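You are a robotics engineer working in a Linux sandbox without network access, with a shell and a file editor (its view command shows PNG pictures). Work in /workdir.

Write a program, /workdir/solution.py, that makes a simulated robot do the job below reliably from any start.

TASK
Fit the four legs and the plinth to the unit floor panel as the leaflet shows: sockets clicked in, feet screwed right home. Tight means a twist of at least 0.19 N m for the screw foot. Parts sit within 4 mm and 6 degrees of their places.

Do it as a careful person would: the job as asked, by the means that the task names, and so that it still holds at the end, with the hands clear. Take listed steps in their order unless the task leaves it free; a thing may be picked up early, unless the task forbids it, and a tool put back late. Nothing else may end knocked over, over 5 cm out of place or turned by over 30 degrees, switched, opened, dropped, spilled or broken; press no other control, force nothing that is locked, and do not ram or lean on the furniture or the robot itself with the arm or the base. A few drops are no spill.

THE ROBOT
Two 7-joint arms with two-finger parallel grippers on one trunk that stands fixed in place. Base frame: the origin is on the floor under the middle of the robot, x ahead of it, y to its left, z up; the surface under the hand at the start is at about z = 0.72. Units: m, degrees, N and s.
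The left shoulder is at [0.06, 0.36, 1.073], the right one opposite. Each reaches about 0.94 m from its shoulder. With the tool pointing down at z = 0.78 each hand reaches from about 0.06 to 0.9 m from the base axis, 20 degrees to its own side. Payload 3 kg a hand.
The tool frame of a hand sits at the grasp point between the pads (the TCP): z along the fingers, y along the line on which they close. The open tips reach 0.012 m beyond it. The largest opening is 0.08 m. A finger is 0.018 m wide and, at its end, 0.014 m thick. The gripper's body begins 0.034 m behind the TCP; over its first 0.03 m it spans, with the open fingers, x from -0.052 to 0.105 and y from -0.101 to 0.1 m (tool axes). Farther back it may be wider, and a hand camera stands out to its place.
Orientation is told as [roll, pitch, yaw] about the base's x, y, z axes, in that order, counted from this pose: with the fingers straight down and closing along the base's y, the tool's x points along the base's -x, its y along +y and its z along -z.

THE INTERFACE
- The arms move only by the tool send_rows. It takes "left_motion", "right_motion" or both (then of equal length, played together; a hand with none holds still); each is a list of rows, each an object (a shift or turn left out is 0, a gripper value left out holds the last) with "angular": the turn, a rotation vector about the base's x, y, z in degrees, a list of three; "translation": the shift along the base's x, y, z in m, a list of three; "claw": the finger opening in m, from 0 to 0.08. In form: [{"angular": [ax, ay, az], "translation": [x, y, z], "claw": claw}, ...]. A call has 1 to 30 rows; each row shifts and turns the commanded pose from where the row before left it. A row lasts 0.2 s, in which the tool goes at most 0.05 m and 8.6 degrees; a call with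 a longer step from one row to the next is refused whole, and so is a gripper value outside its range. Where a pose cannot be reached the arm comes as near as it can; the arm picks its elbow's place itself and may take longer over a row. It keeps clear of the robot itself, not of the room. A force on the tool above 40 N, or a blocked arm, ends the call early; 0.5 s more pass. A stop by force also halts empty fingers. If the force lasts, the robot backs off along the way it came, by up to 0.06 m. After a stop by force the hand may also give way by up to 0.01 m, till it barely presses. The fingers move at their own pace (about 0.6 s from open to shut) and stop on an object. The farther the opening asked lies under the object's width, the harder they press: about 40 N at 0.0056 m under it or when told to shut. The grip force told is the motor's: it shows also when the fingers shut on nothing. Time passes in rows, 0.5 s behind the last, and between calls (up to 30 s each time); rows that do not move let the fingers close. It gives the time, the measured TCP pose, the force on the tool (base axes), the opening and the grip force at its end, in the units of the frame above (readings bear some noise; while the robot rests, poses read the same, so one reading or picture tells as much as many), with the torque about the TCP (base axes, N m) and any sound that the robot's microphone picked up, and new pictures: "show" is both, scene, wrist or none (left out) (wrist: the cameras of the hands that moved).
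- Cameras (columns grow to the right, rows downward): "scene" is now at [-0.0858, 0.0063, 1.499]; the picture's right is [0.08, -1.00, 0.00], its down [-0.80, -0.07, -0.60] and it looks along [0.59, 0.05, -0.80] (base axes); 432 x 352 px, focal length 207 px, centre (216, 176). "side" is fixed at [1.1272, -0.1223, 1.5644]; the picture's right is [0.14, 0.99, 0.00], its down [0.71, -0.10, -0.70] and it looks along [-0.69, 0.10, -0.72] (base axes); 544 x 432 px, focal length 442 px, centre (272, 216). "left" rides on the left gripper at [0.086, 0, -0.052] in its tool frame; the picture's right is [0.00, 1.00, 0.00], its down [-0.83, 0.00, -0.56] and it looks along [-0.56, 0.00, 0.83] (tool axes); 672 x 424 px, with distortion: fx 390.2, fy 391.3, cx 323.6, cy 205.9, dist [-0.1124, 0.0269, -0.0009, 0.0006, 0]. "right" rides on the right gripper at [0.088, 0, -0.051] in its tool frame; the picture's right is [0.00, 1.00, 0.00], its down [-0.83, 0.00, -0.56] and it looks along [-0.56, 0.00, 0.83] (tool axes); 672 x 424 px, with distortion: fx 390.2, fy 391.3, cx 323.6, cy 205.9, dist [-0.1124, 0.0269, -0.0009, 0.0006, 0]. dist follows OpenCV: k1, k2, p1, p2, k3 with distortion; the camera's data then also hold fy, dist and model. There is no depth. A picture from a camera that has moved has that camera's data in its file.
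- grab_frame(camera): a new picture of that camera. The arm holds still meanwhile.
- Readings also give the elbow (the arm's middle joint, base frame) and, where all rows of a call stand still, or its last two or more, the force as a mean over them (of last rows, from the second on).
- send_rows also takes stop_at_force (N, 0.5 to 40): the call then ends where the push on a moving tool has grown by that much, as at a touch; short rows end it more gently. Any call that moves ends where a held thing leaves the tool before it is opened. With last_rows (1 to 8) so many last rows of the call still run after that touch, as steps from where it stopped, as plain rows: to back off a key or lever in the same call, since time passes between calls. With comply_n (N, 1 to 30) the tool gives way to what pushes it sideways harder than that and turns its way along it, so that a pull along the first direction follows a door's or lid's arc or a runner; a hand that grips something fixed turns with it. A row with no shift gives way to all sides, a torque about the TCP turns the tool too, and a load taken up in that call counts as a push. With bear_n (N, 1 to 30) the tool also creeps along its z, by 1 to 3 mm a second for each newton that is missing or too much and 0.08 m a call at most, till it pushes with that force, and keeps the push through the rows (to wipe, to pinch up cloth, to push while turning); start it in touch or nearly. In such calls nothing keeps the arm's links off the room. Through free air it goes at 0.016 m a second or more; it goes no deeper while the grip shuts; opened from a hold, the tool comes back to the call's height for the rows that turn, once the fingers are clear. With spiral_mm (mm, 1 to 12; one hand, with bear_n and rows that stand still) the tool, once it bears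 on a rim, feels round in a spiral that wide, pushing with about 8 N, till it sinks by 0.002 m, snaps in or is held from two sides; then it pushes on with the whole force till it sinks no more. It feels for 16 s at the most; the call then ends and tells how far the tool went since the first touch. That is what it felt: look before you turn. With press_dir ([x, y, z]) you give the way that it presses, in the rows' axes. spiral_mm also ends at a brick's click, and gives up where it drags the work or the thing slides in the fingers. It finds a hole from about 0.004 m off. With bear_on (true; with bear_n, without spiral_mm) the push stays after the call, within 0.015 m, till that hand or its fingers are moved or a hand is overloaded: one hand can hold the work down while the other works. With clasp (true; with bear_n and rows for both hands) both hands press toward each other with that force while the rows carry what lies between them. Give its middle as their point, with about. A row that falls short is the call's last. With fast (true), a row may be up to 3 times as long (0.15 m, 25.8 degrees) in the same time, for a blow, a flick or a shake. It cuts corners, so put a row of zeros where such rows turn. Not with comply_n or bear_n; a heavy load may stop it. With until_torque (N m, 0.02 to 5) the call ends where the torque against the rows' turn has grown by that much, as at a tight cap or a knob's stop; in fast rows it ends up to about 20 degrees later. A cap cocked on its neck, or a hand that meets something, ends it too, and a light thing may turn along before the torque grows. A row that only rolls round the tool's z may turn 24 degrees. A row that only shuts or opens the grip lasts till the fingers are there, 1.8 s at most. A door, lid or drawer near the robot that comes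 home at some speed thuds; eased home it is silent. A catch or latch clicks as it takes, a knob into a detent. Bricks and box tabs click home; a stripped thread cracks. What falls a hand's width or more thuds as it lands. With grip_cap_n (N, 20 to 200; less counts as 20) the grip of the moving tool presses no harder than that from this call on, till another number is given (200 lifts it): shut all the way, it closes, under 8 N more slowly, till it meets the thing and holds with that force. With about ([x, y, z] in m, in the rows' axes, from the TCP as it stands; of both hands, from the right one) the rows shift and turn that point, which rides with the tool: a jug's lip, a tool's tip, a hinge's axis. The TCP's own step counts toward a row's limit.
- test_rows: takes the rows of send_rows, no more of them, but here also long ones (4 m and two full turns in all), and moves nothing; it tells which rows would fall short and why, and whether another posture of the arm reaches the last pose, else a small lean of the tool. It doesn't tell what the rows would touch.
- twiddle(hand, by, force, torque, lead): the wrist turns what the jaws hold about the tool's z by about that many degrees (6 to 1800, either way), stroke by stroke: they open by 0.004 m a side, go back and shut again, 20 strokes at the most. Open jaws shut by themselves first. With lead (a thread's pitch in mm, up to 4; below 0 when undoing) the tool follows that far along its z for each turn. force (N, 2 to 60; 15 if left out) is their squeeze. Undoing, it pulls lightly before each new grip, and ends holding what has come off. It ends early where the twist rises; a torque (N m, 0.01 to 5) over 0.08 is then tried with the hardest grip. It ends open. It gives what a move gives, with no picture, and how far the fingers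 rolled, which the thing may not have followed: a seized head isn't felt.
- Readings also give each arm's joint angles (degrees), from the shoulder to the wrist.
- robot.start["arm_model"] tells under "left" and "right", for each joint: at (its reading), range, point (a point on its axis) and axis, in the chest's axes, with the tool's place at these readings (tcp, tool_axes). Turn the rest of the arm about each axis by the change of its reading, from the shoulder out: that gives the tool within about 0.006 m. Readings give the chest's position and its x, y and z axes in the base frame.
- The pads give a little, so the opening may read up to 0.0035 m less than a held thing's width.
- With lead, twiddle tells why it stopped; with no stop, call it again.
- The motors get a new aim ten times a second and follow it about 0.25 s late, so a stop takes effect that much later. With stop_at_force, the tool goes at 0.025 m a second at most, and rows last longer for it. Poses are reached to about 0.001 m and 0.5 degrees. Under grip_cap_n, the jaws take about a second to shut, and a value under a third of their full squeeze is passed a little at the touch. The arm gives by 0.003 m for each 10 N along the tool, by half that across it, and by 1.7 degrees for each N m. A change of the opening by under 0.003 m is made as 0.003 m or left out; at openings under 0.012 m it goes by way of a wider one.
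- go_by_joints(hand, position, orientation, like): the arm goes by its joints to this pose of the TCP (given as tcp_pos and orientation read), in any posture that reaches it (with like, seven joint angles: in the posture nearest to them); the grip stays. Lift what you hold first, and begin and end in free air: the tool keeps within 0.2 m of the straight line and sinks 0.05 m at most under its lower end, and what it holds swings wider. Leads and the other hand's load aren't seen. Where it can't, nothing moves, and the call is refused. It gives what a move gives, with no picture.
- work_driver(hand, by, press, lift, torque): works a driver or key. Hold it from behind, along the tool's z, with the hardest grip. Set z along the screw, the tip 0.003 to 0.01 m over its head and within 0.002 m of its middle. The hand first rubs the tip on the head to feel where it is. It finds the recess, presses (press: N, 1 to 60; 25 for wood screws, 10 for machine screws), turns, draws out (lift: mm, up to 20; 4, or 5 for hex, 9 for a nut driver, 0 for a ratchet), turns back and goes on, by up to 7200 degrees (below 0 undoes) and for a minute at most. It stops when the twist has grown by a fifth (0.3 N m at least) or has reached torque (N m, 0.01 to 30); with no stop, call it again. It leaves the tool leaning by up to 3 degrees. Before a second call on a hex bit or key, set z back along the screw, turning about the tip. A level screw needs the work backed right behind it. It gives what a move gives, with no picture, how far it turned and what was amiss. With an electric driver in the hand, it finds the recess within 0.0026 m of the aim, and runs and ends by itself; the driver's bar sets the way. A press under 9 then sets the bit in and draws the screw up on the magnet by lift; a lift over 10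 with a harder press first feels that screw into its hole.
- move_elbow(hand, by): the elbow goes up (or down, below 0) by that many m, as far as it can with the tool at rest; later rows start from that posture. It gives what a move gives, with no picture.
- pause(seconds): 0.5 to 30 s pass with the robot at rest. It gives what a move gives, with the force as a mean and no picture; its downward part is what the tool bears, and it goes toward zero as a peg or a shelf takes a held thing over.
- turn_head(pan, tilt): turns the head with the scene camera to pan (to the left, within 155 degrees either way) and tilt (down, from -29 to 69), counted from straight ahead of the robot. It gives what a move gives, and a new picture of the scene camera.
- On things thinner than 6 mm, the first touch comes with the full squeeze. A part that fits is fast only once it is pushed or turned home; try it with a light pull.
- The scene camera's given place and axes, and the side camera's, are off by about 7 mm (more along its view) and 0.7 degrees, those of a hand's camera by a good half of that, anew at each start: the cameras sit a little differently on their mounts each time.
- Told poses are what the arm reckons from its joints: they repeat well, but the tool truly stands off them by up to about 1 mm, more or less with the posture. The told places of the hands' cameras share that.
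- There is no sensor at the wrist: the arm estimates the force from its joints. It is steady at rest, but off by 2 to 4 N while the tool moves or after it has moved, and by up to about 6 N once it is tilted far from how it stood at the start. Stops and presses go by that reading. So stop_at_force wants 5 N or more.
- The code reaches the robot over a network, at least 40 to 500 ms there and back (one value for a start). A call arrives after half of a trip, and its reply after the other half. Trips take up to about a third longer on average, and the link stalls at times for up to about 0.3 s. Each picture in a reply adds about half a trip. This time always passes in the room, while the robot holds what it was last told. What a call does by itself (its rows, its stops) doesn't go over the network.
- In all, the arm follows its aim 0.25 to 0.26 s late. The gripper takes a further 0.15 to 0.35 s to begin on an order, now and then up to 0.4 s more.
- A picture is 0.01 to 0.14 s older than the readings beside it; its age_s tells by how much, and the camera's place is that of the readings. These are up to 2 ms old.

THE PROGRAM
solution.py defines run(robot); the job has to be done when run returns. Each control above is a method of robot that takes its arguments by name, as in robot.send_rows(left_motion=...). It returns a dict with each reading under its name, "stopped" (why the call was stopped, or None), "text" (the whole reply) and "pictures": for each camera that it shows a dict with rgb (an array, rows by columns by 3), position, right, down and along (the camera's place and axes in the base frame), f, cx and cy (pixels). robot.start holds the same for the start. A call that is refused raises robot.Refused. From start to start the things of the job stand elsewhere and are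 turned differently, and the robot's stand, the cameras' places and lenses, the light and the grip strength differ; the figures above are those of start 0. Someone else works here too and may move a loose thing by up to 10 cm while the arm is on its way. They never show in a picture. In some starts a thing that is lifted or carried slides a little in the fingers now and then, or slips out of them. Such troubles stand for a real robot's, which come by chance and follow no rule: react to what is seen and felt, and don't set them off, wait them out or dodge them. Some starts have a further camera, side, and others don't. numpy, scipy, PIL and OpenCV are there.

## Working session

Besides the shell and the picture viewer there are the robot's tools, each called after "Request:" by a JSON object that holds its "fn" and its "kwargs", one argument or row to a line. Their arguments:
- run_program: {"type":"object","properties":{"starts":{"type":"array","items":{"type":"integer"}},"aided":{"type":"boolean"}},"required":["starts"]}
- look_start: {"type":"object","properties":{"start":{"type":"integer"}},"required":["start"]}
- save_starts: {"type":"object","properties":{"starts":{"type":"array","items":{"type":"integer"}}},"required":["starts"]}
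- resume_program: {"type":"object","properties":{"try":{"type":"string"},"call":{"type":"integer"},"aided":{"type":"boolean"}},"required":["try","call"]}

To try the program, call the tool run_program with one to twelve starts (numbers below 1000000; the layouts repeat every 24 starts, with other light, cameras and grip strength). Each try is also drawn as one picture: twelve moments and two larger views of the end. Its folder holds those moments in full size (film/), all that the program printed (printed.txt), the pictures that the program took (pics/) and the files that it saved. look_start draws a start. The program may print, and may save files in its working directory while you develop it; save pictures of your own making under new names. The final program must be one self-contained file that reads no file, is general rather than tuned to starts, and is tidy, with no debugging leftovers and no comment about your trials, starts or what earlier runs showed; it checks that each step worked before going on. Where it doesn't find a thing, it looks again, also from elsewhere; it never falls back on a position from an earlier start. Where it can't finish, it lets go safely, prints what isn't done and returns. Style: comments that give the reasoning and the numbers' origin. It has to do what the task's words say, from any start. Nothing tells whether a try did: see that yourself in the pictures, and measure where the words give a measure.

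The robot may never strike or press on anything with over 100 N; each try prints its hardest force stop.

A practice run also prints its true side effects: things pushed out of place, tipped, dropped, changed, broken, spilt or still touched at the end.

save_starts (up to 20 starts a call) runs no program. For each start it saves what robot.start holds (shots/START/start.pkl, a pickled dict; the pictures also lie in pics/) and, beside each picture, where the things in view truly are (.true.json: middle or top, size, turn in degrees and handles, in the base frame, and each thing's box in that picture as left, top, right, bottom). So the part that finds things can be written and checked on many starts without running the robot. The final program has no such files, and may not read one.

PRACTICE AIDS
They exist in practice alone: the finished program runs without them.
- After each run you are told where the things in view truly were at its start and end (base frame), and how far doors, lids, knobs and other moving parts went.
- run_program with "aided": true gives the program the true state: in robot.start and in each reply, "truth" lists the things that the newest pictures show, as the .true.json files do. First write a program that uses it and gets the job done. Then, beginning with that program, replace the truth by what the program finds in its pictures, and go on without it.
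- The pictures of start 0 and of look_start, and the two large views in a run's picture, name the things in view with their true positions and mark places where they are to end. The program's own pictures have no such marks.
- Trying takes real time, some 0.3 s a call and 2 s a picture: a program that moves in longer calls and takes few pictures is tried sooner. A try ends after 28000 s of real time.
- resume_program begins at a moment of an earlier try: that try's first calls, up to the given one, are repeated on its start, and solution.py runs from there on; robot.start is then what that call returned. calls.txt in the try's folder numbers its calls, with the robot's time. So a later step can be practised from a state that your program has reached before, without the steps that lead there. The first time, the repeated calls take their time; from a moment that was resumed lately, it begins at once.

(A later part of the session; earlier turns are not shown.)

```bash
cd /workdir; cat dev/p0_head.py dev/p6_arm.py
```

```text
"""Fit four legs and a plinth to a unit floor panel, in the leaflet's order.

The leaflet's steps: sockets into the panel's hole pairs, tubes into the
sockets, clips over the two front tubes, feet into the tubes, plinth down onto
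the clips.

Every part is a small solid model.  The hand cameras are first calibrated on
the panel's holes; then parts are found, and measured again once in the hand,
by fitting their models to the pictures.  Grips are chosen by a search that
checks reach and clearance.  A part that lies the wrong way up, or out of reach
of the hand that has to fit it, is first set down on the panel and taken anew.
Each step is checked; after a setback the program looks again and retries.

Lengths are in metres (models are written in mm), angles in degrees, and poses
are 4 x 4 matrices.
"""
import collections
import contextlib
import functools
import itertools

import cv2
import numpy as np
from scipy import ndimage
from scipy.optimize import least_squares
from scipy.spatial import cKDTree
from scipy.spatial.transform import Rotation

MM = 0.001
HANDS = ("left", "right")
X, Y, Z = np.eye(3)


class Setback(Exception):
    """A step did not come out as planned; the caller may look again and retry."""


# ------------------------------------------------------------------ poses

def shift(x=0.0, y=0.0, z=0.0):
    pose = np.eye(4)
    pose[:3, 3] = x, y, z
    return pose


def turn(axis, degrees=1.0):
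    """A turn about the origin; with degrees left out, axis is a rotation vector."""
    pose = np.eye(4)
    pose[:3, :3] = Rotation.from_rotvec(np.multiply(axis, degrees), degrees=True).as_matrix()
    return pose


def inverse(pose):
    back = np.eye(4)
    back[:3, :3] = pose[:3, :3].T
    back[:3, 3] = -pose[:3, 3] @ pose[:3, :3]
    return back


def carry(pose, points):
    return np.asarray(points) @ pose[:3, :3].T + pose[:3, 3]


def at(point, pose):
    """The pose with its origin moved to the point."""
    moved = pose.copy()
    moved[:3, 3] = point
    return moved


def twist(poses, steps, centre):
    """Poses shifted by steps[:3] and turned by steps[3:] (radians) about centre, a point of their own frame."""
    moved = poses.copy()
    moved[..., :3, :3] = Rotation.from_rotvec(steps[..., 3:]).as_matrix() @ poses[..., :3, :3]
    moved[..., :3, 3] += steps[..., :3] + (poses[..., :3, :3] - moved[..., :3, :3]) @ centre
    return moved


def turn_between(a, b):
    """The rotation vector, in degrees, that takes pose a's axes to pose b's."""
    return Rotation.from_matrix(b[:3, :3] @ a[:3, :3].T).as_rotvec(degrees=True)


def gap(a, b):
    """How far two poses are apart: (metres, degrees)."""
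    cosine = (np.sum(a[:3, :3] * b[:3, :3]) - 1) / 2
    return np.linalg.norm(a[:3, 3] - b[:3, 3]), np.degrees(np.arccos(np.clip(cosine, -1, 1)))


def unit(vectors):
    return vectors / np.maximum(np.linalg.norm(vectors, axis=-1, keepdims=True), 1e-12)


def angle(a, b):
    return np.degrees(np.arccos(np.clip(unit(a) @ unit(b), -1, 1)))


def tool_axes(roll=0.0, pitch=0.0, yaw=0.0):
    """The tool's axes for the robot's roll, pitch and yaw (all 0: fingers down)."""
    return turn(Z, yaw) @ turn(Y, pitch) @ turn(X, roll) @ np.diag([-1.0, 1.0, -1.0, 1.0])


# ------------------------------------------------------------------- arms

ROW = 0.2           # s
BRISK = 0.10        # m/s, away from things
GENTLE = 0.025      # m/s; the arm stops 0.25 s late and yields 3.3 N/mm, so a touch gains about 20 N at most
CREEP = 0.006       # m/s, for the last millimetres of a fit
SPARE = 20 * MM     # the room that a move by joints leaves round everything


def awkwardness(joints, kinematics):
    """Low for postures with the elbow up, the forearm untwisted and all joints far from their stops."""
    room = np.minimum(joints - kinematics.low, kinematics.high - joints)
    return (joints[..., 2] / 70) ** 2 + (joints[..., 4] / 110) ** 2 + np.sum(np.maximum(0, 1 - room / 30) ** 2, -1)


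class Arm:
    """One arm with its hand and camera: its readings, its moves, and the part that it holds."""

    def __init__(self, robot, hand, scene):
        self.robot, self.hand, self.scene = robot, hand, scene
        self.kinematics = Kinematics(robot.start, hand)
        self.load = self.hold = None        # the part in the fingers, and its pose in the tool frame
        self.width = 0.0                    # the opening with which it was taken
        self.clicked = False                # whether it has been heard to snap in
        self.note(robot.start)
        self.camera = inverse(self.pose) @ View(robot.start["pictures"][hand]).told
        self.mount = np.eye(4)
        self.bench = None                   # the panel's pose by this arm's own reckoning
        # Beside its own shoulder and well above the bench, the hand is out of the other's way and of sight.
        shoulder = self.kinematics.shoulder
        self.side = np.sign(shoulder[1])
        self.rest = at(shoulder + (0.29, 0.17 * self.side, 0.03), tool_axes())

    def note(self, reply):
        self.pose = at(reply[f"{self.hand}_tcp_pos"], tool_axes(*reply[f"{self.hand}_orientation"]))
        self.joints = np.array(reply[f"{self.hand}_joint angles"], float)
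        self.opening = reply[f"{self.hand}_grip_width"]
        self.torque = np.array(reply[f"{self.hand}_torque"], float)
        if self.load:
            self.clicked |= "heard: snap" in reply["text"]
            self.load.pose = self.pose @ self.hold
        return reply

    # -- what is possible

    def posture(self, pose, like=None):
        """The easiest joint angles for a pose, or those nearest to like; None if it is out of reach."""
        options = self.kinematics.postures(pose)
        if not len(options):
            return None
        cost = awkwardness(options, self.kinematics)
        if like is not None:
            nearest = options[np.argmin(0.05 * cost + np.sum(((options - like) / 60) ** 2, 1))]
            return nearest if np.abs(nearest - like).max() < 60 else None
        options = options[np.argsort(cost + np.sum(((options - self.joints) / 400) ** 2, 1))]
        while len(options):
            if self.forearm_room(options[0], self.scene.fixtures) > SPARE / 2:
                return options[0]
            options = options[np.abs(options - options[0]).max(1) > 15]
        return None

    def forearm_room(self, joints, others):
        balls = self.kinematics.forearm(joints)
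        return min((other.distance(balls, FOREARM_RADIUS + AMPLE) - FOREARM_RADIUS for other in others), default=AMPLE)

    def clearance(self, pose, joints, opening, others, load=()):
        """The narrowest gap between this arm, with any bodies that it carries, and the other bodies."""
        own = [Body(HAND, pose), fingers(pose, opening), *load]
        return min(self.forearm_room(joints, others), *(body.clearance(other) for body in own for other in others))

    def room_at(self, joints):
        """The clearance in a posture, with the fingers, their load and the other hand as they are now."""
        pose = self.kinematics.tool_pose(joints)
        others = self.scene.bodies([self.load]) + [Body(HAND, arm.pose) for arm in self.scene.arms if arm is not self]
        load = [Body(self.load.shape, pose @ self.hold)] if self.load else []
        return self.clearance(pose, joints, self.opening, others, load)

    def sweep_is_free(self, start, end, margin):
        """Whether all joints may turn evenly from one posture to the other."""
        steps = np.linspace(start, end, 2 + int(np.abs(end - start).sum() / 6))
        path = np.array([self.kinematics.tool_pose(joints)[:3, 3] for joints in steps])
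        # Only the bench is modelled, so the hand may swing wide only where it is well above table height.
        wide = np.linalg.norm(path - np.linspace(path[0], path[-1], len(path)), axis=1)
        if np.any(wide > 0.17 + np.maximum(0, path[:, 2] - PANEL_TOP - 0.15)):
            return False
        if path[:, 2].min() < min(path[0, 2], path[-1, 2]) - 0.04:
            return False
        return all(self.room_at(joints) >= margin for joints in steps[1:-1])

    def route(self, goal):
        """A free way to a posture, as a list of postures: straight, or else over ever higher points; or None."""
        def raised(joints):
            pose = self.kinematics.tool_pose(joints)
            inward = unit((self.kinematics.shoulder - pose[:3, 3]) * (1, 1, 0))
            tries = ((self.posture(shift(*(rise * Z + back * inward)) @ pose, joints) for back in (0, 0.6 * rise))
                     for rise in (0.04, 0.09, 0.16))
            return [[]] + [[found] for pair in tries for found in [q for q in pair if q is not None][:1]]

        def middles():
            halfway = (self.joints + goal) / 2
            yield from raised(halfway)
            low, high = self.kinematics.low + 10, self.kinematics.high - 10
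            for joints in np.clip(np.random.default_rng(0).normal(halfway, 30, (150, 7)), low, high):
                x, y, z = self.kinematics.tool_pose(joints)[:3, 3]
                if x > 0.3 and abs(y) < 0.6 and 0.2 < z - PANEL_TOP < 0.5:
                    yield [joints]

        margin = min(SPARE, 0.7 * self.room_at(self.joints), 0.7 * self.room_at(goal))
        free = functools.cache(lambda a, b: self.sweep_is_free(np.array(a), np.array(b), margin))
        ends = sorted(itertools.product(enumerate(raised(self.joints)), enumerate(raised(goal))),
                      key=lambda pair: pair[0][0] + pair[1][0])
        for middle in middles():
            for (_, up), (_, down) in ends:
                route = [tuple(joints) for joints in [self.joints] + up + middle + down + [goal]]
                if all(free(*leg) for leg in itertools.pairwise(route)):
                    return np.array(route[1:])
        return None

    # -- moving

    def travel(self, pose, joints):
        """Goes through free air to a pose, in the given posture."""
        route = self.route(joints)
        if route is None:
            raise Setback(f"the {self.hand} hand finds no free way")
        self.follow(route, pose)

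    def follow(self, route, pose):
        for via in route[:-1]:
            self.swing_to(self.kinematics.tool_pose(via), via)
        self.swing_to(pose, route[-1])

    def swing_to(self, pose, joints, splits=3):
        """Turns all joints evenly.  What the robot would not do in one go is done in halves, and at last by rows."""
        halfway = (self.joints + joints) / 2
        middle = self.kinematics.tool_pose(halfway)
        # The robot keeps the tool within 0.2 m of the straight line.
        if np.linalg.norm((middle - (self.pose + pose) / 2)[:3, 3]) < 0.15:
            orientation = Rotation.from_matrix((pose @ inverse(tool_axes()))[:3, :3]).as_euler("xyz", degrees=True)
            with contextlib.suppress(self.robot.Refused):
                self.check(self.note(self.robot.go_by_joints(hand=self.hand, position=pose[:3, 3].tolist(),
                                                             orientation=orientation.tolist(), like=joints.tolist())))
                return
        if splits:
            self.swing_to(middle, halfway, splits - 1)
            self.swing_to(pose, joints, splits - 1)
        else:
            self.check(self.glide(pose, BRISK))

    def check(self, reply):
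        self.check_load()
        if reply["stopped"]:
            raise Setback(f"the {self.hand} hand was stopped: {reply['stopped']}")

    def send(self, rows, **options):
        for first in range(0, len(rows), 30):
            reply = self.note(self.robot.send_rows(**{f"{self.hand}_motion": rows[first:first + 30]}, **options))
            if reply["stopped"]:
                break
        return reply

    def glide(self, pose, speed, **options):
        """Goes straight to a pose.  Counting from the measured pose takes up what the arm lagged before."""
        distance, degrees = gap(self.pose, pose)
        count = 1 + int(max(distance / (speed * ROW), degrees / 5))
        row = {"translation": ((pose - self.pose)[:3, 3] / count).tolist(),
               "angular": (turn_between(self.pose, pose) / count).tolist()}
        return self.send([row] * count, **options)

    def feel(self, pose, speed=GENTLE, force=10):
        """Goes straight toward a pose, but stops at a touch.  Returns whether it got there."""
        stopped = self.glide(pose, speed, stop_at_force=force)["stopped"]
        self.check_load()
        return not stopped

    def home_in(self, pose, way, stages):
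        """Comes to a pose along a way, in stages that end so many mm short of it.

        The joints lag by about a millimetre, against their motion.  Each stage takes up the lag of the
        one before, and as no joint turns back, it then stays taken up.
        """
        return all(self.feel(shift(*(-short * MM * way)) @ pose, force=8) for short in stages)

    def claw(self, opening, **options):
        return self.send([{"claw": float(np.clip(opening, 0, 0.08))}], **options)

    def check_load(self):
        if self.load and self.opening < self.width - 5 * MM:
            raise Setback(f"the {self.load.kind} slipped in the {self.hand} hand")

    def park(self):
        if gap(self.pose, self.rest)[0] > 0.02:
            self.travel(self.rest, self.posture(self.rest))

    # -- looking

    def picture(self):
        view = View(self.robot.grab_frame(camera=self.hand)["pictures"][self.hand], self.mount)
        view.fingers = fingers(view.told @ inverse(self.camera), self.opening)
        return view

    def look(self, target, distance, roll, pitch, yaw):
        """A picture with the target in its middle, or None if the hand cannot get there.

        The yaw counts from the line from the shoulder to the target.  Where that is too far, the hand
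        leans outward along that line, which brings the wrist nearer.
        """
        outward = target - self.kinematics.shoulder
        bearing = turn(Z, np.degrees(np.arctan2(outward[1], outward[0])))
        for lean in (0, 10, 20, 30, -15):
            axes = bearing @ turn(Y, -lean) @ tool_axes(roll, pitch, yaw)
            pose = at(target - carry(axes @ self.camera @ self.mount, distance * Z), axes)
            joints = self.posture(pose)
            route = self.route(joints) if joints is not None and self.room_at(joints) >= SPARE else None
            if route is not None:
                self.follow(route, pose)
                return self.picture()
        return None
```

```bash
cd /workdir; cat dev/p7_plan.py dev/p8a_lookout.py
```

```text
# ------------------------------------------------------------------ grips

Grip = collections.namedtuple("Grip", "pose width cost")    # the tool's pose in the part's frame
Reach = collections.namedtuple("Reach", "cost opening behind above")    # the last two are postures
Plan = collections.namedtuple("Plan", "cost arm part grip source target take put fitting")  # take, put: Reach

STAND_OFF = 70 * MM     # from this far behind a grip, the part is in the middle of the hand camera's picture
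LIFT = 50 * MM          # clears the deepest rack, the feet's (28 mm)
# How far above its place a part first meets what takes it: peg length, collar depth, the tube above
# the collar, stem length, and the height of a clip's tab.
ENTRY = {"socket": 12 * MM, "tube": 24 * MM, "clip": 88 * MM, "foot": 28 * MM, "plinth": 19 * MM}
HOVER = 28 * MM         # above that, the part is measured in the hand
ROOMY = 2.5 * MM        # covers the errors of a part's measured pose and of the arm


def grip_choices(kind):
    """Rows of (turn about the part's z, lean about the closing line, x and z of the TCP, width, cost); mm."""
    all_round = range(0, 360, 15)
    for lean in range(-165, 181, 15):
        cos, sin = np.abs([np.cos(np.radians(lean)), np.sin(np.radians(lean))])
        corner = 12 * cos + 9 * sin     # how far the fingertips reach beyond the TCP, along the part's z
        if kind == "socket":
            # By the collar, just clear of the flange; across its short way only beside the ribs.
            yield from ((about, lean, 0, 19.5 + corner, 39.8, 0) for about in (90, 270))
            yield from ((about, lean, x, 19.5 + corner, 39.8, 2) for about in (0, 180) for x in (-17, -13, 13, 17))
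            if abs(lean) > 90:
                yield from ((about, lean, 0, 14.6, 55.4, 3) for about in (0, 180))     # upside down: by the flange
        elif kind == "tube":
            yield from ((about, lean, 0, 88, 27, 0) for about in all_round if abs(lean) <= 75)
            # A lying tube is taken wherever there is room.
            yield from ((about, lean + half, 0, z, 27.6 if z < 45 else 27, 0.5) for about in all_round[::6]
                        for z in (14, 32, 56, 74, 96) for half in (0, 7.5) if 30 <= abs(lean) <= 135)
            yield from ((about, lean, 0, z, 27, 1) for about in all_round if about % 90
                        for z in (62, 100) if 45 <= abs(lean) <= 120)
        elif kind == "clip" and abs(lean) <= 90:
            # Far enough out for the palm (19 mm thick, 34 mm behind the TCP) to pass beside the tube.
            out = max(0, 18 + 19 * cos - 34 * sin) * np.sign(lean) * (abs(lean) >= 30)
            yield from ((about, lean, out, 3.5 + corner, 37.6, 0) for about in (0, 180))
            yield from ((about, lean, 0, 3.5 + corner, 56.5, 1) for about in (90, 270))
        elif kind == "foot":
            by_disc = abs(lean) <= 90
            yield from ((about, lean, 0, 46, 55, 0) if by_disc else (about, lean, 0, 26 - corner, 17.8, 1)
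                        for about in all_round)
        elif kind == "plinth" and abs(lean) <= 45:
            yield from ((about, lean, 0, 114, 16, 0) for about in (0, 180))


@functools.cache
def grips(kind):
    """All ways to hold a kind of part in which only the pads touch it."""
    part, found = Body(SHAPES[kind], np.eye(4)), []
    # Holding a part nearer the fingertips costs more; it is for where there is no room for a full grip.
    for (about, lean, x, z, width, cost), back in itertools.product(grip_choices(kind), (0, 4, 8)):
        pose = turn(Z, about) @ at((x * MM, 0, z * MM), tool_axes(pitch=lean)) @ shift(z=-back * MM)
        if kind == "clip" and width > 50:
            pose = shift(x=9.5 * MM) @ pose     # midway between the ring's back and the tab
        if kind == "foot" and back:
            continue
        if fingers(pose, (width + 4) * MM).clearance(part) > MM and Body(HAND, pose).clearance(part) > 2 * MM:
            found += [Grip(side @ pose, width * MM, cost + back / 4)
                      for side in (SYMMETRIES[kind] if kind == "clip" else [np.eye(4)])]
    return found


@functools.cache
def grip_table(kind):
    """The grips' poses, costs, and the corners of the hand's body, counterweight and camera in the part's frame."""
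    poses = np.array([grip.pose for grip in grips(kind)])
    corners = np.vstack([solid.corners for solid in HAND.solids[:3]])
    return poses, np.array([grip.cost for grip in grips(kind)]), np.array([carry(pose, corners) for pose in poses])


def lying(kind, tilt):
    """The part tilted about its x, with its lowest point at z = 0 and its middle over the origin."""
    shape, pose = SHAPES[kind], turn(X, tilt)
    return shift(*-carry(pose, shape.centre)[:2], -carry(pose, shape.corners)[:, 2].min()) @ pose


# Tilts at which a part can be set down, each with the tilt at which it then comes to rest: a socket
# on its pegs and the flange's edge or on its side, a foot on its stem or on stem and rim.
RESTS = {"socket": [(24, 24), (50, 24), (105, 105)], "tube": [(0, 0), (90, 90)], "clip": [(0, 0), (180, 180)],
         "foot": [(0, 0), (64, 64), (90, 64), (180, 180)], "plinth": [(0, 0)]}
STATIONS = [shift(x * MM, y * MM) for x in (0, -70, 70) for y in (15, -50, 80)]     # between the legs


def strain(arm, kind, poses):
    """Quick lower bounds on the cost of holding a part: a row for each of its poses, a column for each grip.

    They are low for a hand that points down, and infinite out of reach.
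    """
    grip_poses, costs, corners = grip_table(kind)
    poses = np.array(poses)
    tools = poses[:, None] @ grip_poses
    tilt = np.degrees(np.arccos(np.clip(-tools[..., 2, 2], -1, 1)))
    roll = np.degrees(np.arcsin(np.clip(np.abs(tools[..., 2, 1]), 0, 1)))
    # The last joint lies 0.21 m behind the TCP and gets 0.81 m from the shoulder at the most.
    span = np.linalg.norm(tools[..., :3, 3] - 0.21 * tools[..., :3, 2] - arm.kinematics.shoulder, axis=-1)
    # Hardly anywhere is there room for the hand to hang much lower than the part.
    height = (corners @ poses[:, 2, :3].T).min(1) - (SHAPES[kind].corners @ poses[:, 2, :3].T).min(0)
    cost = costs / 2 + (tilt / 35) ** 2 + (roll / 25) ** 2 + np.maximum(0, (span - 0.72) / 0.07) ** 2
    return np.where((tilt < 68) & (roll < 45) & (span < 0.81) & (height.T > -15 * MM), cost, np.inf)


def alike(kind, pose):
    return [pose @ same for same in SYMMETRIES[kind]]


def is_vacant(scene, part, pose):
    return all(Body(part.shape, pose).clearance(other) >= 25 * MM for other in scene.parts if other is not part)


class Planner:
    """Finds the easiest hand and grip to take a part from where it lies to a target, in the scene as it is.

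    The hand stays margin clear of other things as it takes a part or sets it down, and ROOMY as it fits it.
    """

    def __init__(self, scene, margin=ROOMY):
        self.scene, self.margin = scene, margin
        self.reaches = {}

    def reach(self, arm, part, pose, width, rise, margin=ROOMY):
        """How the hand comes to a tool pose and leaves it, along its fingers and straight up; None if it cannot."""
        key = arm, part, np.round(pose, 4).tobytes(), width, rise, margin
        if key not in self.reaches:
            self.reaches[key] = self._reach(arm, part, pose, width, rise, margin)
        return self.reaches[key]

    @staticmethod
    def _reach(arm, part, pose, width, rise, margin):
        joints, others = arm.posture(pose), arm.scene.bodies([part])
        if joints is None:
            return None
        for opening in (min(width + spare * MM, 0.08) for spare in (22, 10)):
            room = arm.clearance(pose, joints, opening, others)
            if room > margin:
                break
        else:
            return None
        postures = []
        for end in (pose @ shift(z=-STAND_OFF), shift(z=rise) @ pose):
            postures.append(arm.posture(end, joints))
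            if postures[-1] is None or np.abs(postures[-1] - joints).max() > 30:
                return None
            for share in (0.25, 0.5, 1):
                between = pose + share * (end - pose)
                room = min(room, arm.clearance(between, joints + share * (postures[-1] - joints), opening, others))
        if room <= margin:
            return None
        cost = awkwardness(joints, arm.kinematics) + 2 * max(0, 1 - room / (14 * MM)) + (opening < width + 15 * MM)
        return Reach(cost, opening, *postures)

    def transfer(self, sources, target, fitting, effort=400):
        """The cheapest plan that takes one of the sources, which are (part, pose), to the target."""
        kind = sources[0][0].kind
        rise, margin = (ENTRY[kind] + HOVER, ROOMY) if fitting else (LIFT, self.margin)
        offers, targets = [], alike(kind, target)
        for arm, (part, source) in itertools.product(self.scene.arms, sources):
            bounds = strain(arm, kind, [source]) + strain(arm, kind, targets)
            offers += [(bounds[t, g], arm, part, source, targets[t], grips(kind)[g])
                       for t, g in np.argwhere(np.isfinite(bounds))]
        best, tried = None, len(self.reaches)
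        for bound, arm, part, source, target, grip in sorted(offers, key=lambda offer: offer[0]):
            # Once there is a plan, a better one is worth only a little more searching.
            if len(self.reaches) > tried + (effort / 3 if best else effort) or best and bound > best.cost - 0.3:
                break
            take = self.reach(arm, part, source @ grip.pose, grip.width, LIFT, self.margin)
            if take and fingers(source @ grip.pose, take.opening).clearance(part) < MM:
                continue
            put = take and self.reach(arm, part, target @ grip.pose, grip.width, rise, margin)
            if put:
                cost = bound + take.cost + put.cost + np.sum(((put.above - take.above) / 200) ** 2)
                if best is None or cost < best.cost:
                    best = Plan(cost, arm, part, grip, source, target, take, put, fitting)
        return best

    def by_the_panel(self, sources, place):
        """A plan that sets a part down on the panel, so that it can be fitted from there or at least lies better."""
        kind, arms = sources[0][0].kind, self.scene.arms
        takes = [[strain(arm, kind, [source])[0] for arm in arms] for _, source in sources]
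        fits = [strain(arm, kind, alike(kind, place)).min(0) for arm in arms]
        offers = []
        for station, yaw, (tilt, rest) in itertools.product(STATIONS, range(0, 360, 30), RESTS[kind]):
            down, settled = (self.scene.bench @ station @ turn(Z, yaw) @ lying(kind, a) for a in (tilt, rest))
            puts = [strain(arm, kind, alike(kind, down)).min(0) for arm in arms]
            onward = np.min(np.add(fits, [strain(arm, kind, [settled])[0] for arm in arms]))
            for (part, source), take in zip(sources, takes):
                cost = np.min(np.add(take, puts)) + (tilt != rest) + 10 * np.linalg.norm(station[:3, 3])
                # Even if it cannot be fitted from there, it helps to right a part or to get it into the open.
                righted = angle(source[:3, 2], Z) - rest
                helps = righted > 30 or np.linalg.norm((source - self.scene.bench)[:2, 3]) > 0.14
                if np.isfinite(cost) and (np.isfinite(onward) or helps):
                    offers.append((cost + min(onward, 50 - righted / 10), part, source, down, settled, helps))
        plans, fallback = [], None
        for _, part, source, down, settled, helps in sorted(offers, key=lambda offer: offer[0])[:200]:
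            if not is_vacant(self.scene, part, down):
                continue
            first = self.transfer([(part, source)], down, False, effort=80)
            second = first and self.transfer([(part, settled)], place, True, effort=80)
            if second:
                plans.append(first._replace(cost=first.cost + second.cost))
            elif helps:
                fallback = fallback or first
            if len(plans) == 6:
                break
        return min(plans, key=lambda plan: plan.cost, default=fallback)


def squared_up(part):
    """The part's pose; a round foot is turned about itself so that its y is level and grips can be too."""
    if part.kind != "foot":
        return part.pose
    return part.pose @ turn(Z, np.degrees(np.arctan2(part.pose[2, 1], part.pose[2, 0])))


def swivelled(part, degrees):
    """The pose into which closing fingers turn a part that they meet at a slant."""
    return twist(squared_up(part), np.radians([0, 0, 0, 0, 0, degrees]), part.shape.centre)


# ---------------------------------------------------------------- looking

# A look is (x, y, distance, roll, pitch, yaw), with its target in the bench frame.  These are the left
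# hand's; the right hand's are their mirror images.  The calibration needs the holes from many sides.
CALIBRATION = [(-0.02, 0.05, 0.33, 0, 25, 0), (-0.02, 0.13, 0.28, 0, -5, 0), (-0.02, 0, 0.3, 0, 15, 70),
               (-0.02, 0.13, 0.24, 0, 25, 100), (-0.02, 0, 0.3, 0, 15, -70), (-0.02, 0.12, 0.24, 20, 15, -20),
               (-0.02, -0.1, 0.26, -20, 10, 20)]
# The survey of one end of the board, as (x, pitch, yaw): parts hide behind each other, so it goes all round.
SURVEY = [(-0.07, 10, 75), (0.15, 10, 75), (0.2, 15, 0), (0, 34, 0), (-0.08, 5, 0), (-0.07, 10, -75),
          (0.15, 10, -75), (-0.05, 10, -150)]
ENDS = {"left": 0.385, "right": -0.325}     # y of the middles of the ends, where the parts are laid out


class Lookout:
    """Keeps the scene up to date by looking."""

    def __init__(self, robot, scene):
        self.robot, self.scene = robot, scene

    def make_way_for(self, arm):
        for other in self.scene.arms:
            if other is not arm:
                other.park()

    def get_bearings(self):
        """Finds the panel, calibrates both hand cameras on it, and finds the parts and the leaflet."""
        scene = self.scene
        for arm in scene.arms:
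            arm.park()
        for pan, tilt in ((8, 50), (-20, 45), (35, 45), (8, 30), (8, 68)):
            scene.bench = find_panel(View(self.robot.turn_head(pan=pan, tilt=tilt)["pictures"]["scene"]))
            if scene.bench is not None:
                break
        else:
            raise Setback("the panel is not to be seen")
        views = []
        for arm in scene.arms:
            scene.fixtures = [Body(JIG, scene.bench), Body(UNSEEN, scene.bench)]
            self.calibrate(arm)
            scene.bench = arm.bench
            views += self.sweep(arm, ENDS[arm.hand])
        scene.fixtures = [Body(JIG, scene.bench)]
        take_stock(scene, views)
        rating, leaflet = find_upright(scene, "leaflet", views, scene.bench @ shift(0.235, -0.03, TABLE))
        scene.fixtures.append(leaflet if rating > CONVINCING else Body(Shape(UNSEEN.solids[:1]), scene.bench))

    def calibrate(self, arm):
        self.make_way_for(arm)
        views = []
        for farther, swivel in ((0, 0), (0.04, 30), (0.08, -30)):
            views += [arm.look(carry(self.scene.bench, (x, y * arm.side, 0)), distance + farther, roll * arm.side,
                               pitch, yaw * arm.side + swivel) for x, y, distance, roll, pitch, yaw in CALIBRATION]
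            found = calibrate([view for view in views if view], self.scene.bench)
            if found:
                arm.mount, arm.bench = found
                return
        raise Setback(f"the {arm.hand} hand's camera does not make out the panel's holes")

    def sweep(self, arm, y, swivel=0):
        """Pictures of a strip across the bench."""
        self.make_way_for(arm)
        views = [arm.look(carry(self.scene.bench, (x, y, 0)), 0.36, 0, pitch, yaw * arm.side + swivel)
                 for x, pitch, yaw in SURVEY]
        return [view for view in views if view]

    def survey(self, kind, swivel):
        """Goes over the bench strip by strip, till all parts of a kind are accounted for."""
        left, right = self.scene.arms
        strips = [(left, 0.1), (left, ENDS["left"]), (right, -0.12), (right, ENDS["right"]), (right, -0.55)]
        views = []
        for arm, y in strips if kind in ("socket", "clip") else strips[::-1]:
            views += self.sweep(arm, y, swivel)
            take_stock(self.scene, views)
            if not self.scene.missing(kind):
                return

    def look_round(self, point):
        """Looks from all sides at the things on the bench about or under a point."""
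        point = np.r_[point[:2], min(point[2], self.scene.bench[2, 3] + 0.07)]
        arm = min(self.scene.arms, key=lambda arm: np.linalg.norm(point - arm.kinematics.shoulder))
        self.make_way_for(arm)
        views = [arm.look(point, 0.3, 0, pitch, yaw * arm.side)
                 for pitch, yaw in ((10, 80), (30, 0), (0, 0), (10, -70), (10, -140))]
        take_stock(self.scene, [view for view in views if view])
```

```bash
cd /workdir; cat dev/p8b_fitter.py dev/p9_job.py
```

```text
# --------------------------------------------------------------- handling

CLOSE_UP = (10, 6, 4, 3, 2, 2)      # pixels to search for an edge; a pixel is 0.3 to 0.4 mm there
IN_HAND = (3 * MM, 0.5 * MM, 3 * MM, 2, 6, 3)       # the pads centre a part and leave it free to slide between them
ON_PANEL = (MM, MM, 0.4 * MM, 0.4, 0.4, 0.5)
# Ways in which a part may have slid between the pads: along the tool's x and z, and about the closing line.
SLIDES = [shift(x * MM, 0, z * MM) @ turn(Y, lean)
          for x, z, lean in itertools.product((-6, 0, 6), (-5, 0, 5, 10), range(-24, 25, 12))]
# How far above its place a part stands once it is let in: on its pegs' barbs, or at the start of its thread.
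STANDS = {"socket": 6 * MM, "tube": 0.0, "clip": 0.0, "foot": 9 * MM, "plinth": 0.0}
# The fits have about a millimetre of play, so tries lie that far apart (mm).
PECKS = np.vstack([[0, 0], circle(1.1, 0, sides=6)[:, :2], circle(2.2, 0, sides=10)[:, :2]])
PITCH = 3 * MM      # of the feet's thread
TIGHT = 0.5         # N m; 0.19 are asked for, and the arm's reckoning of a twist is good to about 0.2


def upright(pose):
    """The pose stood straight, if it leans by no more than a fit's error."""
    up = pose[:3, 2] * np.sign(pose[2, 2])
    return at(pose[:3, 3], turn(unit(np.cross(up, Z)), angle(up, Z)) @ pose) if angle(up, Z) < 2.5 else pose


def lies_at(part, pose, rise=0.0):
    """Whether a part is at a pose, or up to rise above it, with a margin inside the task's 4 mm and 6 degrees."""
    for same in alike(part.kind, pose):
        x, y, z = part.centre - carry(same, part.shape.centre)
        askew = angle(part.pose[:3, 2], same[:3, 2]) if part.kind == "foot" else gap(part.pose, same)[1]
        if np.hypot(x, y) < 3.5 * MM and -3 * MM < z < rise + 3 * MM and askew < 5:
            return True
    return False


class Fitter:
    """The things that a hand does with a part."""

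    def __init__(self, scene, lookout):
        self.scene, self.lookout = scene, lookout

    # -- taking

    def come_to(self, arm, part, approach, reach):
        """Brings the open fingers to a pose in the part's frame, after a last look at it from close by."""
        self.lookout.make_way_for(arm)
        arm.claw(reach.opening)
        arm.travel(part.pose @ approach @ shift(z=-STAND_OFF), reach.behind)
        seen = Part(part.kind, part.pose)
        rating = quality(seen, [arm.picture()], self.scene.bodies([part]), reaches=CLOSE_UP)
        moved = np.linalg.norm(seen.centre - part.centre) > 6 * MM or gap(seen.pose, part.pose)[1] > 10
        if rating > CONVINCING and not moved:
            part.pose, part.doubted = upright(seen.pose), False
            part.pose = shift(*(seen.centre - part.centre)) @ part.pose
        elif not part.doubted:
            # If the looks from all round that follow find it there after all, they are believed.
            part.doubted = True
            raise Setback(f"the {part.kind} is not where it was")
        pose = part.pose @ approach
        if not arm.home_in(pose, pose[:3, 2], (45, 8, 0)):
            raise Setback(f"something is in the way of the {part.kind}")

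    def take(self, plan):
        arm, part = plan.arm, plan.part
        approach = inverse(part.pose) @ plan.source @ plan.grip.pose
        self.come_to(arm, part, approach, plan.take)
        arm.claw(0, grip_cap_n=200)
        if abs(arm.opening - plan.grip.width) > 4 * MM:
            raise Setback(f"the fingers missed the {part.kind}")
        # The pads square the part up and centre it, but leave it where it was along themselves.
        off = carry(inverse(arm.pose), (part.pose @ approach)[:3, 3]) * (1, 0, 1)
        arm.load, arm.hold = part, shift(*off) @ inverse(plan.grip.pose)
        arm.width, arm.clicked = arm.opening, False
        if not arm.feel(shift(z=LIFT) @ arm.pose, force=20):
            raise Setback(f"the {part.kind} is caught")

    def measure(self, arm, view):
        """Finds out how the load sits in the fingers, by its edges alone: it hangs in the hand's shadow.

        Returns whether it was made out.
        """
        blockers, fits = self.scene.bodies([arm.load]), []
        for slide in SLIDES:
            seen = Part(arm.load.kind, arm.pose @ slide @ arm.hold)
            share = refine(seen, [view], blockers, IN_HAND, arm.pose, CLOSE_UP)
            # A slide has to be borne out clearly.
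            fits.append((share - 0.08 * (not np.allclose(slide, np.eye(4))), seen.pose))
        share, pose = max(fits, key=lambda fit: fit[0])
        if share > 0.25:
            arm.load.pose, arm.hold = pose, inverse(arm.pose) @ pose
        return share > 0.25

    # -- fitting

    def sight(self, arm, place):
        """Where the load's place is, by one picture that shows both: the camera's own errors then cancel."""
        kind, view = arm.load.kind, arm.picture()
        if not self.measure(arm, view):
            raise Setback(f"the {kind} is not made out in the hand")
        under = [part for part in self.scene.parts if part.place is not None and part.kind in ("socket", "tube")
                 and np.linalg.norm((part.place - place)[:2, 3]) < MM]
        host = max(under, key=lambda part: part.place[2, 3], default=None)
        origin = host.place if host else np.eye(4)
        mark = Body(host.shape if host else PANEL, arm.bench @ origin)
        refine(mark, [view], [part for part in self.scene.parts if part is not host], ON_PANEL, reaches=CLOSE_UP[1:])
        # What counts is where the part has to enter.
        entry = carry(place, ENTRY[kind] * Z)
        return shift(*(carry(mark.pose @ inverse(origin), entry) - carry(arm.bench, entry))) @ arm.bench @ place

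    def let_in(self, arm, target, pecks):
        """Lowers the load into its place; where it stands on a rim, feels round or tries a little to the side."""
        kind = arm.load.kind
        height = ENTRY[kind]

        def stands():
            return (arm.load.pose - target)[2, 3]

        for x, y in pecks:
            aim = shift(x * MM, y * MM) @ target @ inverse(arm.hold)
            arm.feel(shift(z=height + 14 * MM) @ aim)
            arm.home_in(shift(z=height) @ aim, -Z, (8, 3))
            arm.feel(shift(z=STANDS[kind] - 2 * MM) @ aim, CREEP, 7)
            if stands() > STANDS[kind] + 3 * MM and kind in ("socket", "tube", "plinth"):
                arm.send([{}] * 8, bear_n=10, spiral_mm=4, press_dir=[0, 0, -1])
                arm.check_load()
            height = stands()
            if height < STANDS[kind] + 3 * MM:
                return True
            arm.feel(shift(z=4 * MM) @ arm.pose)
        return False

    def install(self, plan, place):
        """Carries the load to its place and puts it in.  Returns where the place was seen to be."""
        arm, kind = plan.arm, plan.part.kind
        same = inverse(self.scene.bench @ place) @ plan.target      # which of the part's like turns was chosen
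        hover = shift(z=ENTRY[kind] + HOVER)
        arm.travel(hover @ plan.target @ plan.grip.pose, plan.put.above)
        for pecks in (PECKS[:1], PECKS[:1], PECKS[:7], PECKS[7:]):
            target = self.sight(arm, place) @ same
            for tool in (pose @ inverse(arm.hold) for pose in (hover @ target, target)):
                joints = arm.posture(tool, arm.joints)
                if joints is None or arm.clearance(tool, joints, arm.opening, self.scene.bodies([arm.load])) < 0:
                    raise Setback(f"the {kind} sits askew in the hand")
            if gap(arm.load.pose, hover @ target)[1] > 4:
                arm.feel(hover @ target @ inverse(arm.hold))
                target = self.sight(arm, place) @ same
            if self.let_in(arm, target, pecks):
                return target
            arm.feel(hover @ target @ inverse(arm.hold))
        raise Setback(f"the {kind} does not go in")

    @staticmethod
    def click(arm):
        """Presses a socket home: with 30 N, and if that is not enough, up to the robot's own stop at 40 N."""
        arm.send([{}] * 10, bear_n=30, press_dir=[0, 0, -1])
        for _ in range(8):
            if arm.clicked or arm.send([{"translation": [0, 0, -MM]}])["stopped"]:
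                break
        arm.send([{}] * 6, bear_n=3, press_dir=[0, 0, -1])
        if not arm.clicked:
            raise Setback("the socket did not click")

    def confirm(self, arm, part, target, rise=0.0):
        """Checks that the part just let go of is at its place: from where the hand is, or else from all round."""
        part.pose = shift(z=rise) @ target
        if quality(part, [arm.picture()], self.scene.bodies([part]), reaches=CLOSE_UP) > CONVINCING:
            if lies_at(part, target, rise):
                return
        self.lookout.look_round(part.centre)
        if part not in self.scene.parts or not lies_at(part, target, rise):
            raise Setback(f"the {part.kind} does not seem to be in its place")

    # -- letting go

    @staticmethod
    def let_go(arm, opening):
        """Opens the fingers and draws them back the way they came."""
        arm.load = None
        arm.claw(opening)
        if not arm.feel(arm.pose @ shift(z=-STAND_OFF)):
            raise Setback(f"the {arm.hand} hand is caught")

    def set_down(self, arm, target, reach):
        """Carries the load to a free spot on the panel and leaves it there."""
        part = arm.load
        arm.travel(shift(z=LIFT) @ target @ inverse(arm.hold), reach.above)
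        self.measure(arm, arm.picture())
        lowest = carry(part.pose, part.shape.corners)[:, 2].min() - arm.bench[2, 3]
        if arm.feel(shift(z=5 * MM - lowest) @ arm.pose):
            arm.feel(shift(z=-10 * MM) @ arm.pose, CREEP, 6)
        self.let_go(arm, reach.opening)

    def put_away(self, arm):
        """Sets the load down on the panel in any way that the present grip allows."""
        part, planner = arm.load, Planner(self.scene)
        # 0.18 m up, any part is clear of a finished leg.
        if not arm.feel(shift(z=max(0, arm.bench[2, 3] + 0.18 - part.centre[2])) @ arm.pose, force=20):
            raise Setback(f"the {part.kind} is stuck")
        spots = [self.scene.bench @ station @ turn(Z, yaw) @ lying(part.kind, tilt) @ same
                 for station in STATIONS for yaw in range(0, 360, 30) for tilt, _ in RESTS[part.kind]
                 for same in SYMMETRIES[part.kind]]
        for spot in sorted(spots, key=lambda spot: angle((spot @ inverse(arm.hold))[:3, 2], -Z) // 10)[:600]:
            reach = is_vacant(self.scene, part, spot) and planner.reach(arm, part, spot @ inverse(arm.hold),
                                                                        arm.width, LIFT, MM)
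            if reach:
                self.set_down(arm, spot, reach)
                return
        raise Setback(f"there is nowhere to put the {part.kind}")

    def free(self, arm):
        """Empties a hand, and gets it clear of things."""
        if arm.load:
            arm.claw(0)
            arm.width = arm.opening
        if arm.load and arm.opening < 2 * MM:
            self.scene.forget(arm.load)
            arm.load = None
        if arm.load:
            try:
                self.put_away(arm)
            except Setback:
                if arm.load and arm.opening > arm.width - 5 * MM:
                    # It is stuck or has nowhere to go: it is left on whatever lies below.
                    arm.feel(shift(z=-0.3) @ arm.pose, force=7)
                elif arm.load:
                    raise
        if arm.load or arm.room_at(arm.joints) < SPARE:
            self.let_go(arm, arm.opening + 12 * MM)

    # -- screwing

    def stroke_choices(self, foot):
        """Ways to turn a foot, as (degrees a stroke, arm, first grip, reach), the longest strokes first.

        With the fingers straight down, the last joint does all the turning.  Where that is out of reach,
        the hand leans toward its shoulder and swings round the leg, in shorter strokes.
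        """
        planner, choices = Planner(self.scene), []
        for lean in (0, 12, 24, 36):
            for arm, pitch in itertools.product(self.scene.arms, {lean, -lean}):
                ring = [Grip(turn(Z, -about) @ at(46 * MM * Z, tool_axes(pitch=pitch)), 55 * MM, 0)
                        for about in range(0, 360, 15)]
                tools = [foot.pose @ grip.pose for grip in ring]
                postures = [arm.posture(tool) for tool in tools]
                free = [q is not None and arm.clearance(tool, q, 0.07, self.scene.bodies([foot])) > 4 * MM
                        for tool, q in zip(tools, postures)]
                smooth = [free[k - 1] and free[k] and np.abs(postures[k - 1] - postures[k]).max() < 35
                          for k in range(24)]
                # Of the longest run of smooth steps, one is left spare at either end.
                length, k = max((sum(itertools.takewhile(bool, smooth[k:] + smooth[:k])), k) for k in range(24))
                reach = length > 4 and planner.reach(arm, foot, tools[k], ring[k].width, 0.0)
                if reach:
                    choices.append((min(15 * (length - 2), 270), arm, ring[k], reach))
            if any(choice[0] >= 120 for choice in choices):
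                break
        return sorted(choices, key=lambda choice: (-choice[0], choice[3].cost))

    def screw(self, foot, target):
        """Turns a foot in, stroke by stroke, till it is tight."""
        foot.pose = squared_up(foot)
        choices = self.stroke_choices(foot)
        if not choices:
            raise Setback("no hand can turn the foot")
        stroke, arm, grip, reach = choices[0]
        self.come_to(arm, foot, grip.pose, reach)
        row = {"angular": [0, 0, -15], "translation": [0, 0, -PITCH * 15 / 360]}
        back = {name: np.negative(step).tolist() for name, step in row.items()}
        start, count = arm.pose, stroke // 15
        while count > 2 and "fall short" in arm.robot.test_rows(**{f"{arm.hand}_motion": [row] * count})["text"]:
            count -= 1
        # The thread takes three turns; five are allowed for.
        for _ in range(1 + 1800 // (15 * count)):
            # A light grip is the torque limiter: at 20 N the pads slip at 0.4 to 0.9 N m.
            arm.claw(0, grip_cap_n=20)
            if abs(arm.opening - grip.width) > 4 * MM:
                raise Setback("the fingers missed the foot")
            stopped = arm.send([row] * count, fast=True, until_torque=0.45)["stopped"]
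            twist_held = self.wind_up(arm) if stopped or arm.torque[2] > 0.35 else arm.torque[2]
            arm.claw(grip.width + 12 * MM)
            # What the open hand reads is the error of the reading.
            if twist_held - arm.torque[2] > TIGHT:
                self.let_go(arm, reach.opening)
                self.confirm(arm, foot, target)
                return
            turned_by = -turn_between(start, arm.pose)[2] % 360
            rows = [back] * (round(turned_by / 15) % 24)
            if rows:
                arm.check(arm.send(rows, fast=True))
            arm.feel(start)
        raise Setback("the foot does not come tight")

    @staticmethod
    def wind_up(arm):
        """Turns on by single degrees, with the full grip, till the twist reads well over TIGHT.  Returns it."""
        arm.claw(0, grip_cap_n=200)
        for _ in range(25):
            arm.send([{"angular": [0, 0, -1]}])
            if arm.torque[2] > TIGHT + 0.25:
                break
        return arm.torque[2]


# ---------------------------------------------------------------- the job

class Job:
    def __init__(self, robot):
        self.scene = Scene()
        self.scene.arms = [Arm(robot, hand, self.scene) for hand in HANDS]
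        self.lookout = Lookout(robot, self.scene)
        self.fitter = Fitter(self.scene, self.lookout)
        self.troubles = Setback, robot.Refused
        self.busy = None    # the part that has been gone for, but is not fitted yet

    def choose(self, kind, place):
        """A plan for the next move toward filling a place; None if there is none."""
        scene = self.scene
        target = scene.bench @ place
        # A part that lies in the way comes first.
        astray = [part for part in scene.loose() if part.clearance(Body(SHAPES[kind], target)) < 10 * MM]
        parts = astray[:1] or scene.loose(kind)
        if not parts:
            return None
        # Where parts lie close together, the guarded approach has to make up for a lack of room.
        for margin, slants in ((ROOMY, (0,)), (0.5 * MM, (0,)), (ROOMY, (-25, -12, 12, 25)), (-MM, (0, -18, 18))):
            planner = Planner(scene, margin)
            sources = [(part, swivelled(part, slant)) for part in parts for slant in slants]
            if parts[0].kind == kind:
                plan = planner.transfer(sources, target, True) or planner.by_the_panel(sources, target)
            else:
                plan = planner.by_the_panel(sources, scene.bench @ PLACES[parts[0].kind][0])
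            if plan:
                return plan
        return None

    def attempt(self, kind, place, number):
        """One try at getting a part to a place, or at least a step nearer."""
        scene, fitter = self.scene, self.fitter
        target, rise = scene.bench @ place, STANDS[kind] if kind == "foot" else 0.0
        self.busy = part = next((part for part in scene.loose(kind) if lies_at(part, target, rise)), None)
        if not part:
            plan = self.choose(kind, place)
            if not plan:
                self.lookout.survey(kind, 25 * number)
                return
            self.busy = part = plan.part
            fitter.take(plan)
            if not plan.fitting:
                fitter.set_down(plan.arm, plan.target, plan.put)
                return
            target = fitter.install(plan, place)
            if kind == "socket":
                fitter.click(plan.arm)
            fitter.let_go(plan.arm, plan.put.opening)
            fitter.confirm(plan.arm, part, target, rise)
        if kind == "foot":
            fitter.screw(part, target)
        part.place, part.pose, self.busy = place, scene.bench @ place, None

    def regroup(self):
        """Frees the hands, and looks at what has become of the part that was in work."""
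        for arm in self.scene.arms:
            self.fitter.free(arm)
        self.lookout.look_round(self.busy.centre)
        if self.busy not in self.scene.parts and self.scene.missing(self.busy.kind):
            self.lookout.survey(self.busy.kind, 0)

    def fit(self, kind, place):
        for number in range(12):
            try:
                if self.busy:
                    self.regroup()
                self.attempt(kind, place, number)
            except self.troubles as trouble:
                print(f"Trying again: {trouble}.")
            if self.scene.fitted(place):
                return
        raise Setback(f"no {kind} could be fitted")

    def work(self):
        self.lookout.get_bearings()
        for kind, places in PLACES.items():
            # Tubes and feet lie at the front, so the rear legs get theirs first.
            for place in places[2:] + places[:2] if kind in ("tube", "foot") else places:
                self.fit(kind, place)

    def finish(self):
        """Lets go, takes the hands clear, and tells how far the job has got."""
        for arm, step in itertools.product(self.scene.arms, (self.fitter.free, Arm.park)):
            try:
                step(arm)
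            except self.troubles as trouble:
                print(f"While clearing away: {trouble}.")
        left = {kind: sum(not self.scene.fitted(place) for place in places) for kind, places in PLACES.items()}
        undone = ", ".join(f"{count} x {kind}" for kind, count in left.items() if count)
        print(f"Not fitted: {undone}." if undone else "All parts are fitted.")


def run(robot):
    job = Job(robot)
    try:
        job.work()
    except job.troubles as trouble:
        print(f"Stopping: {trouble}.")
    finally:
        job.finish()
```

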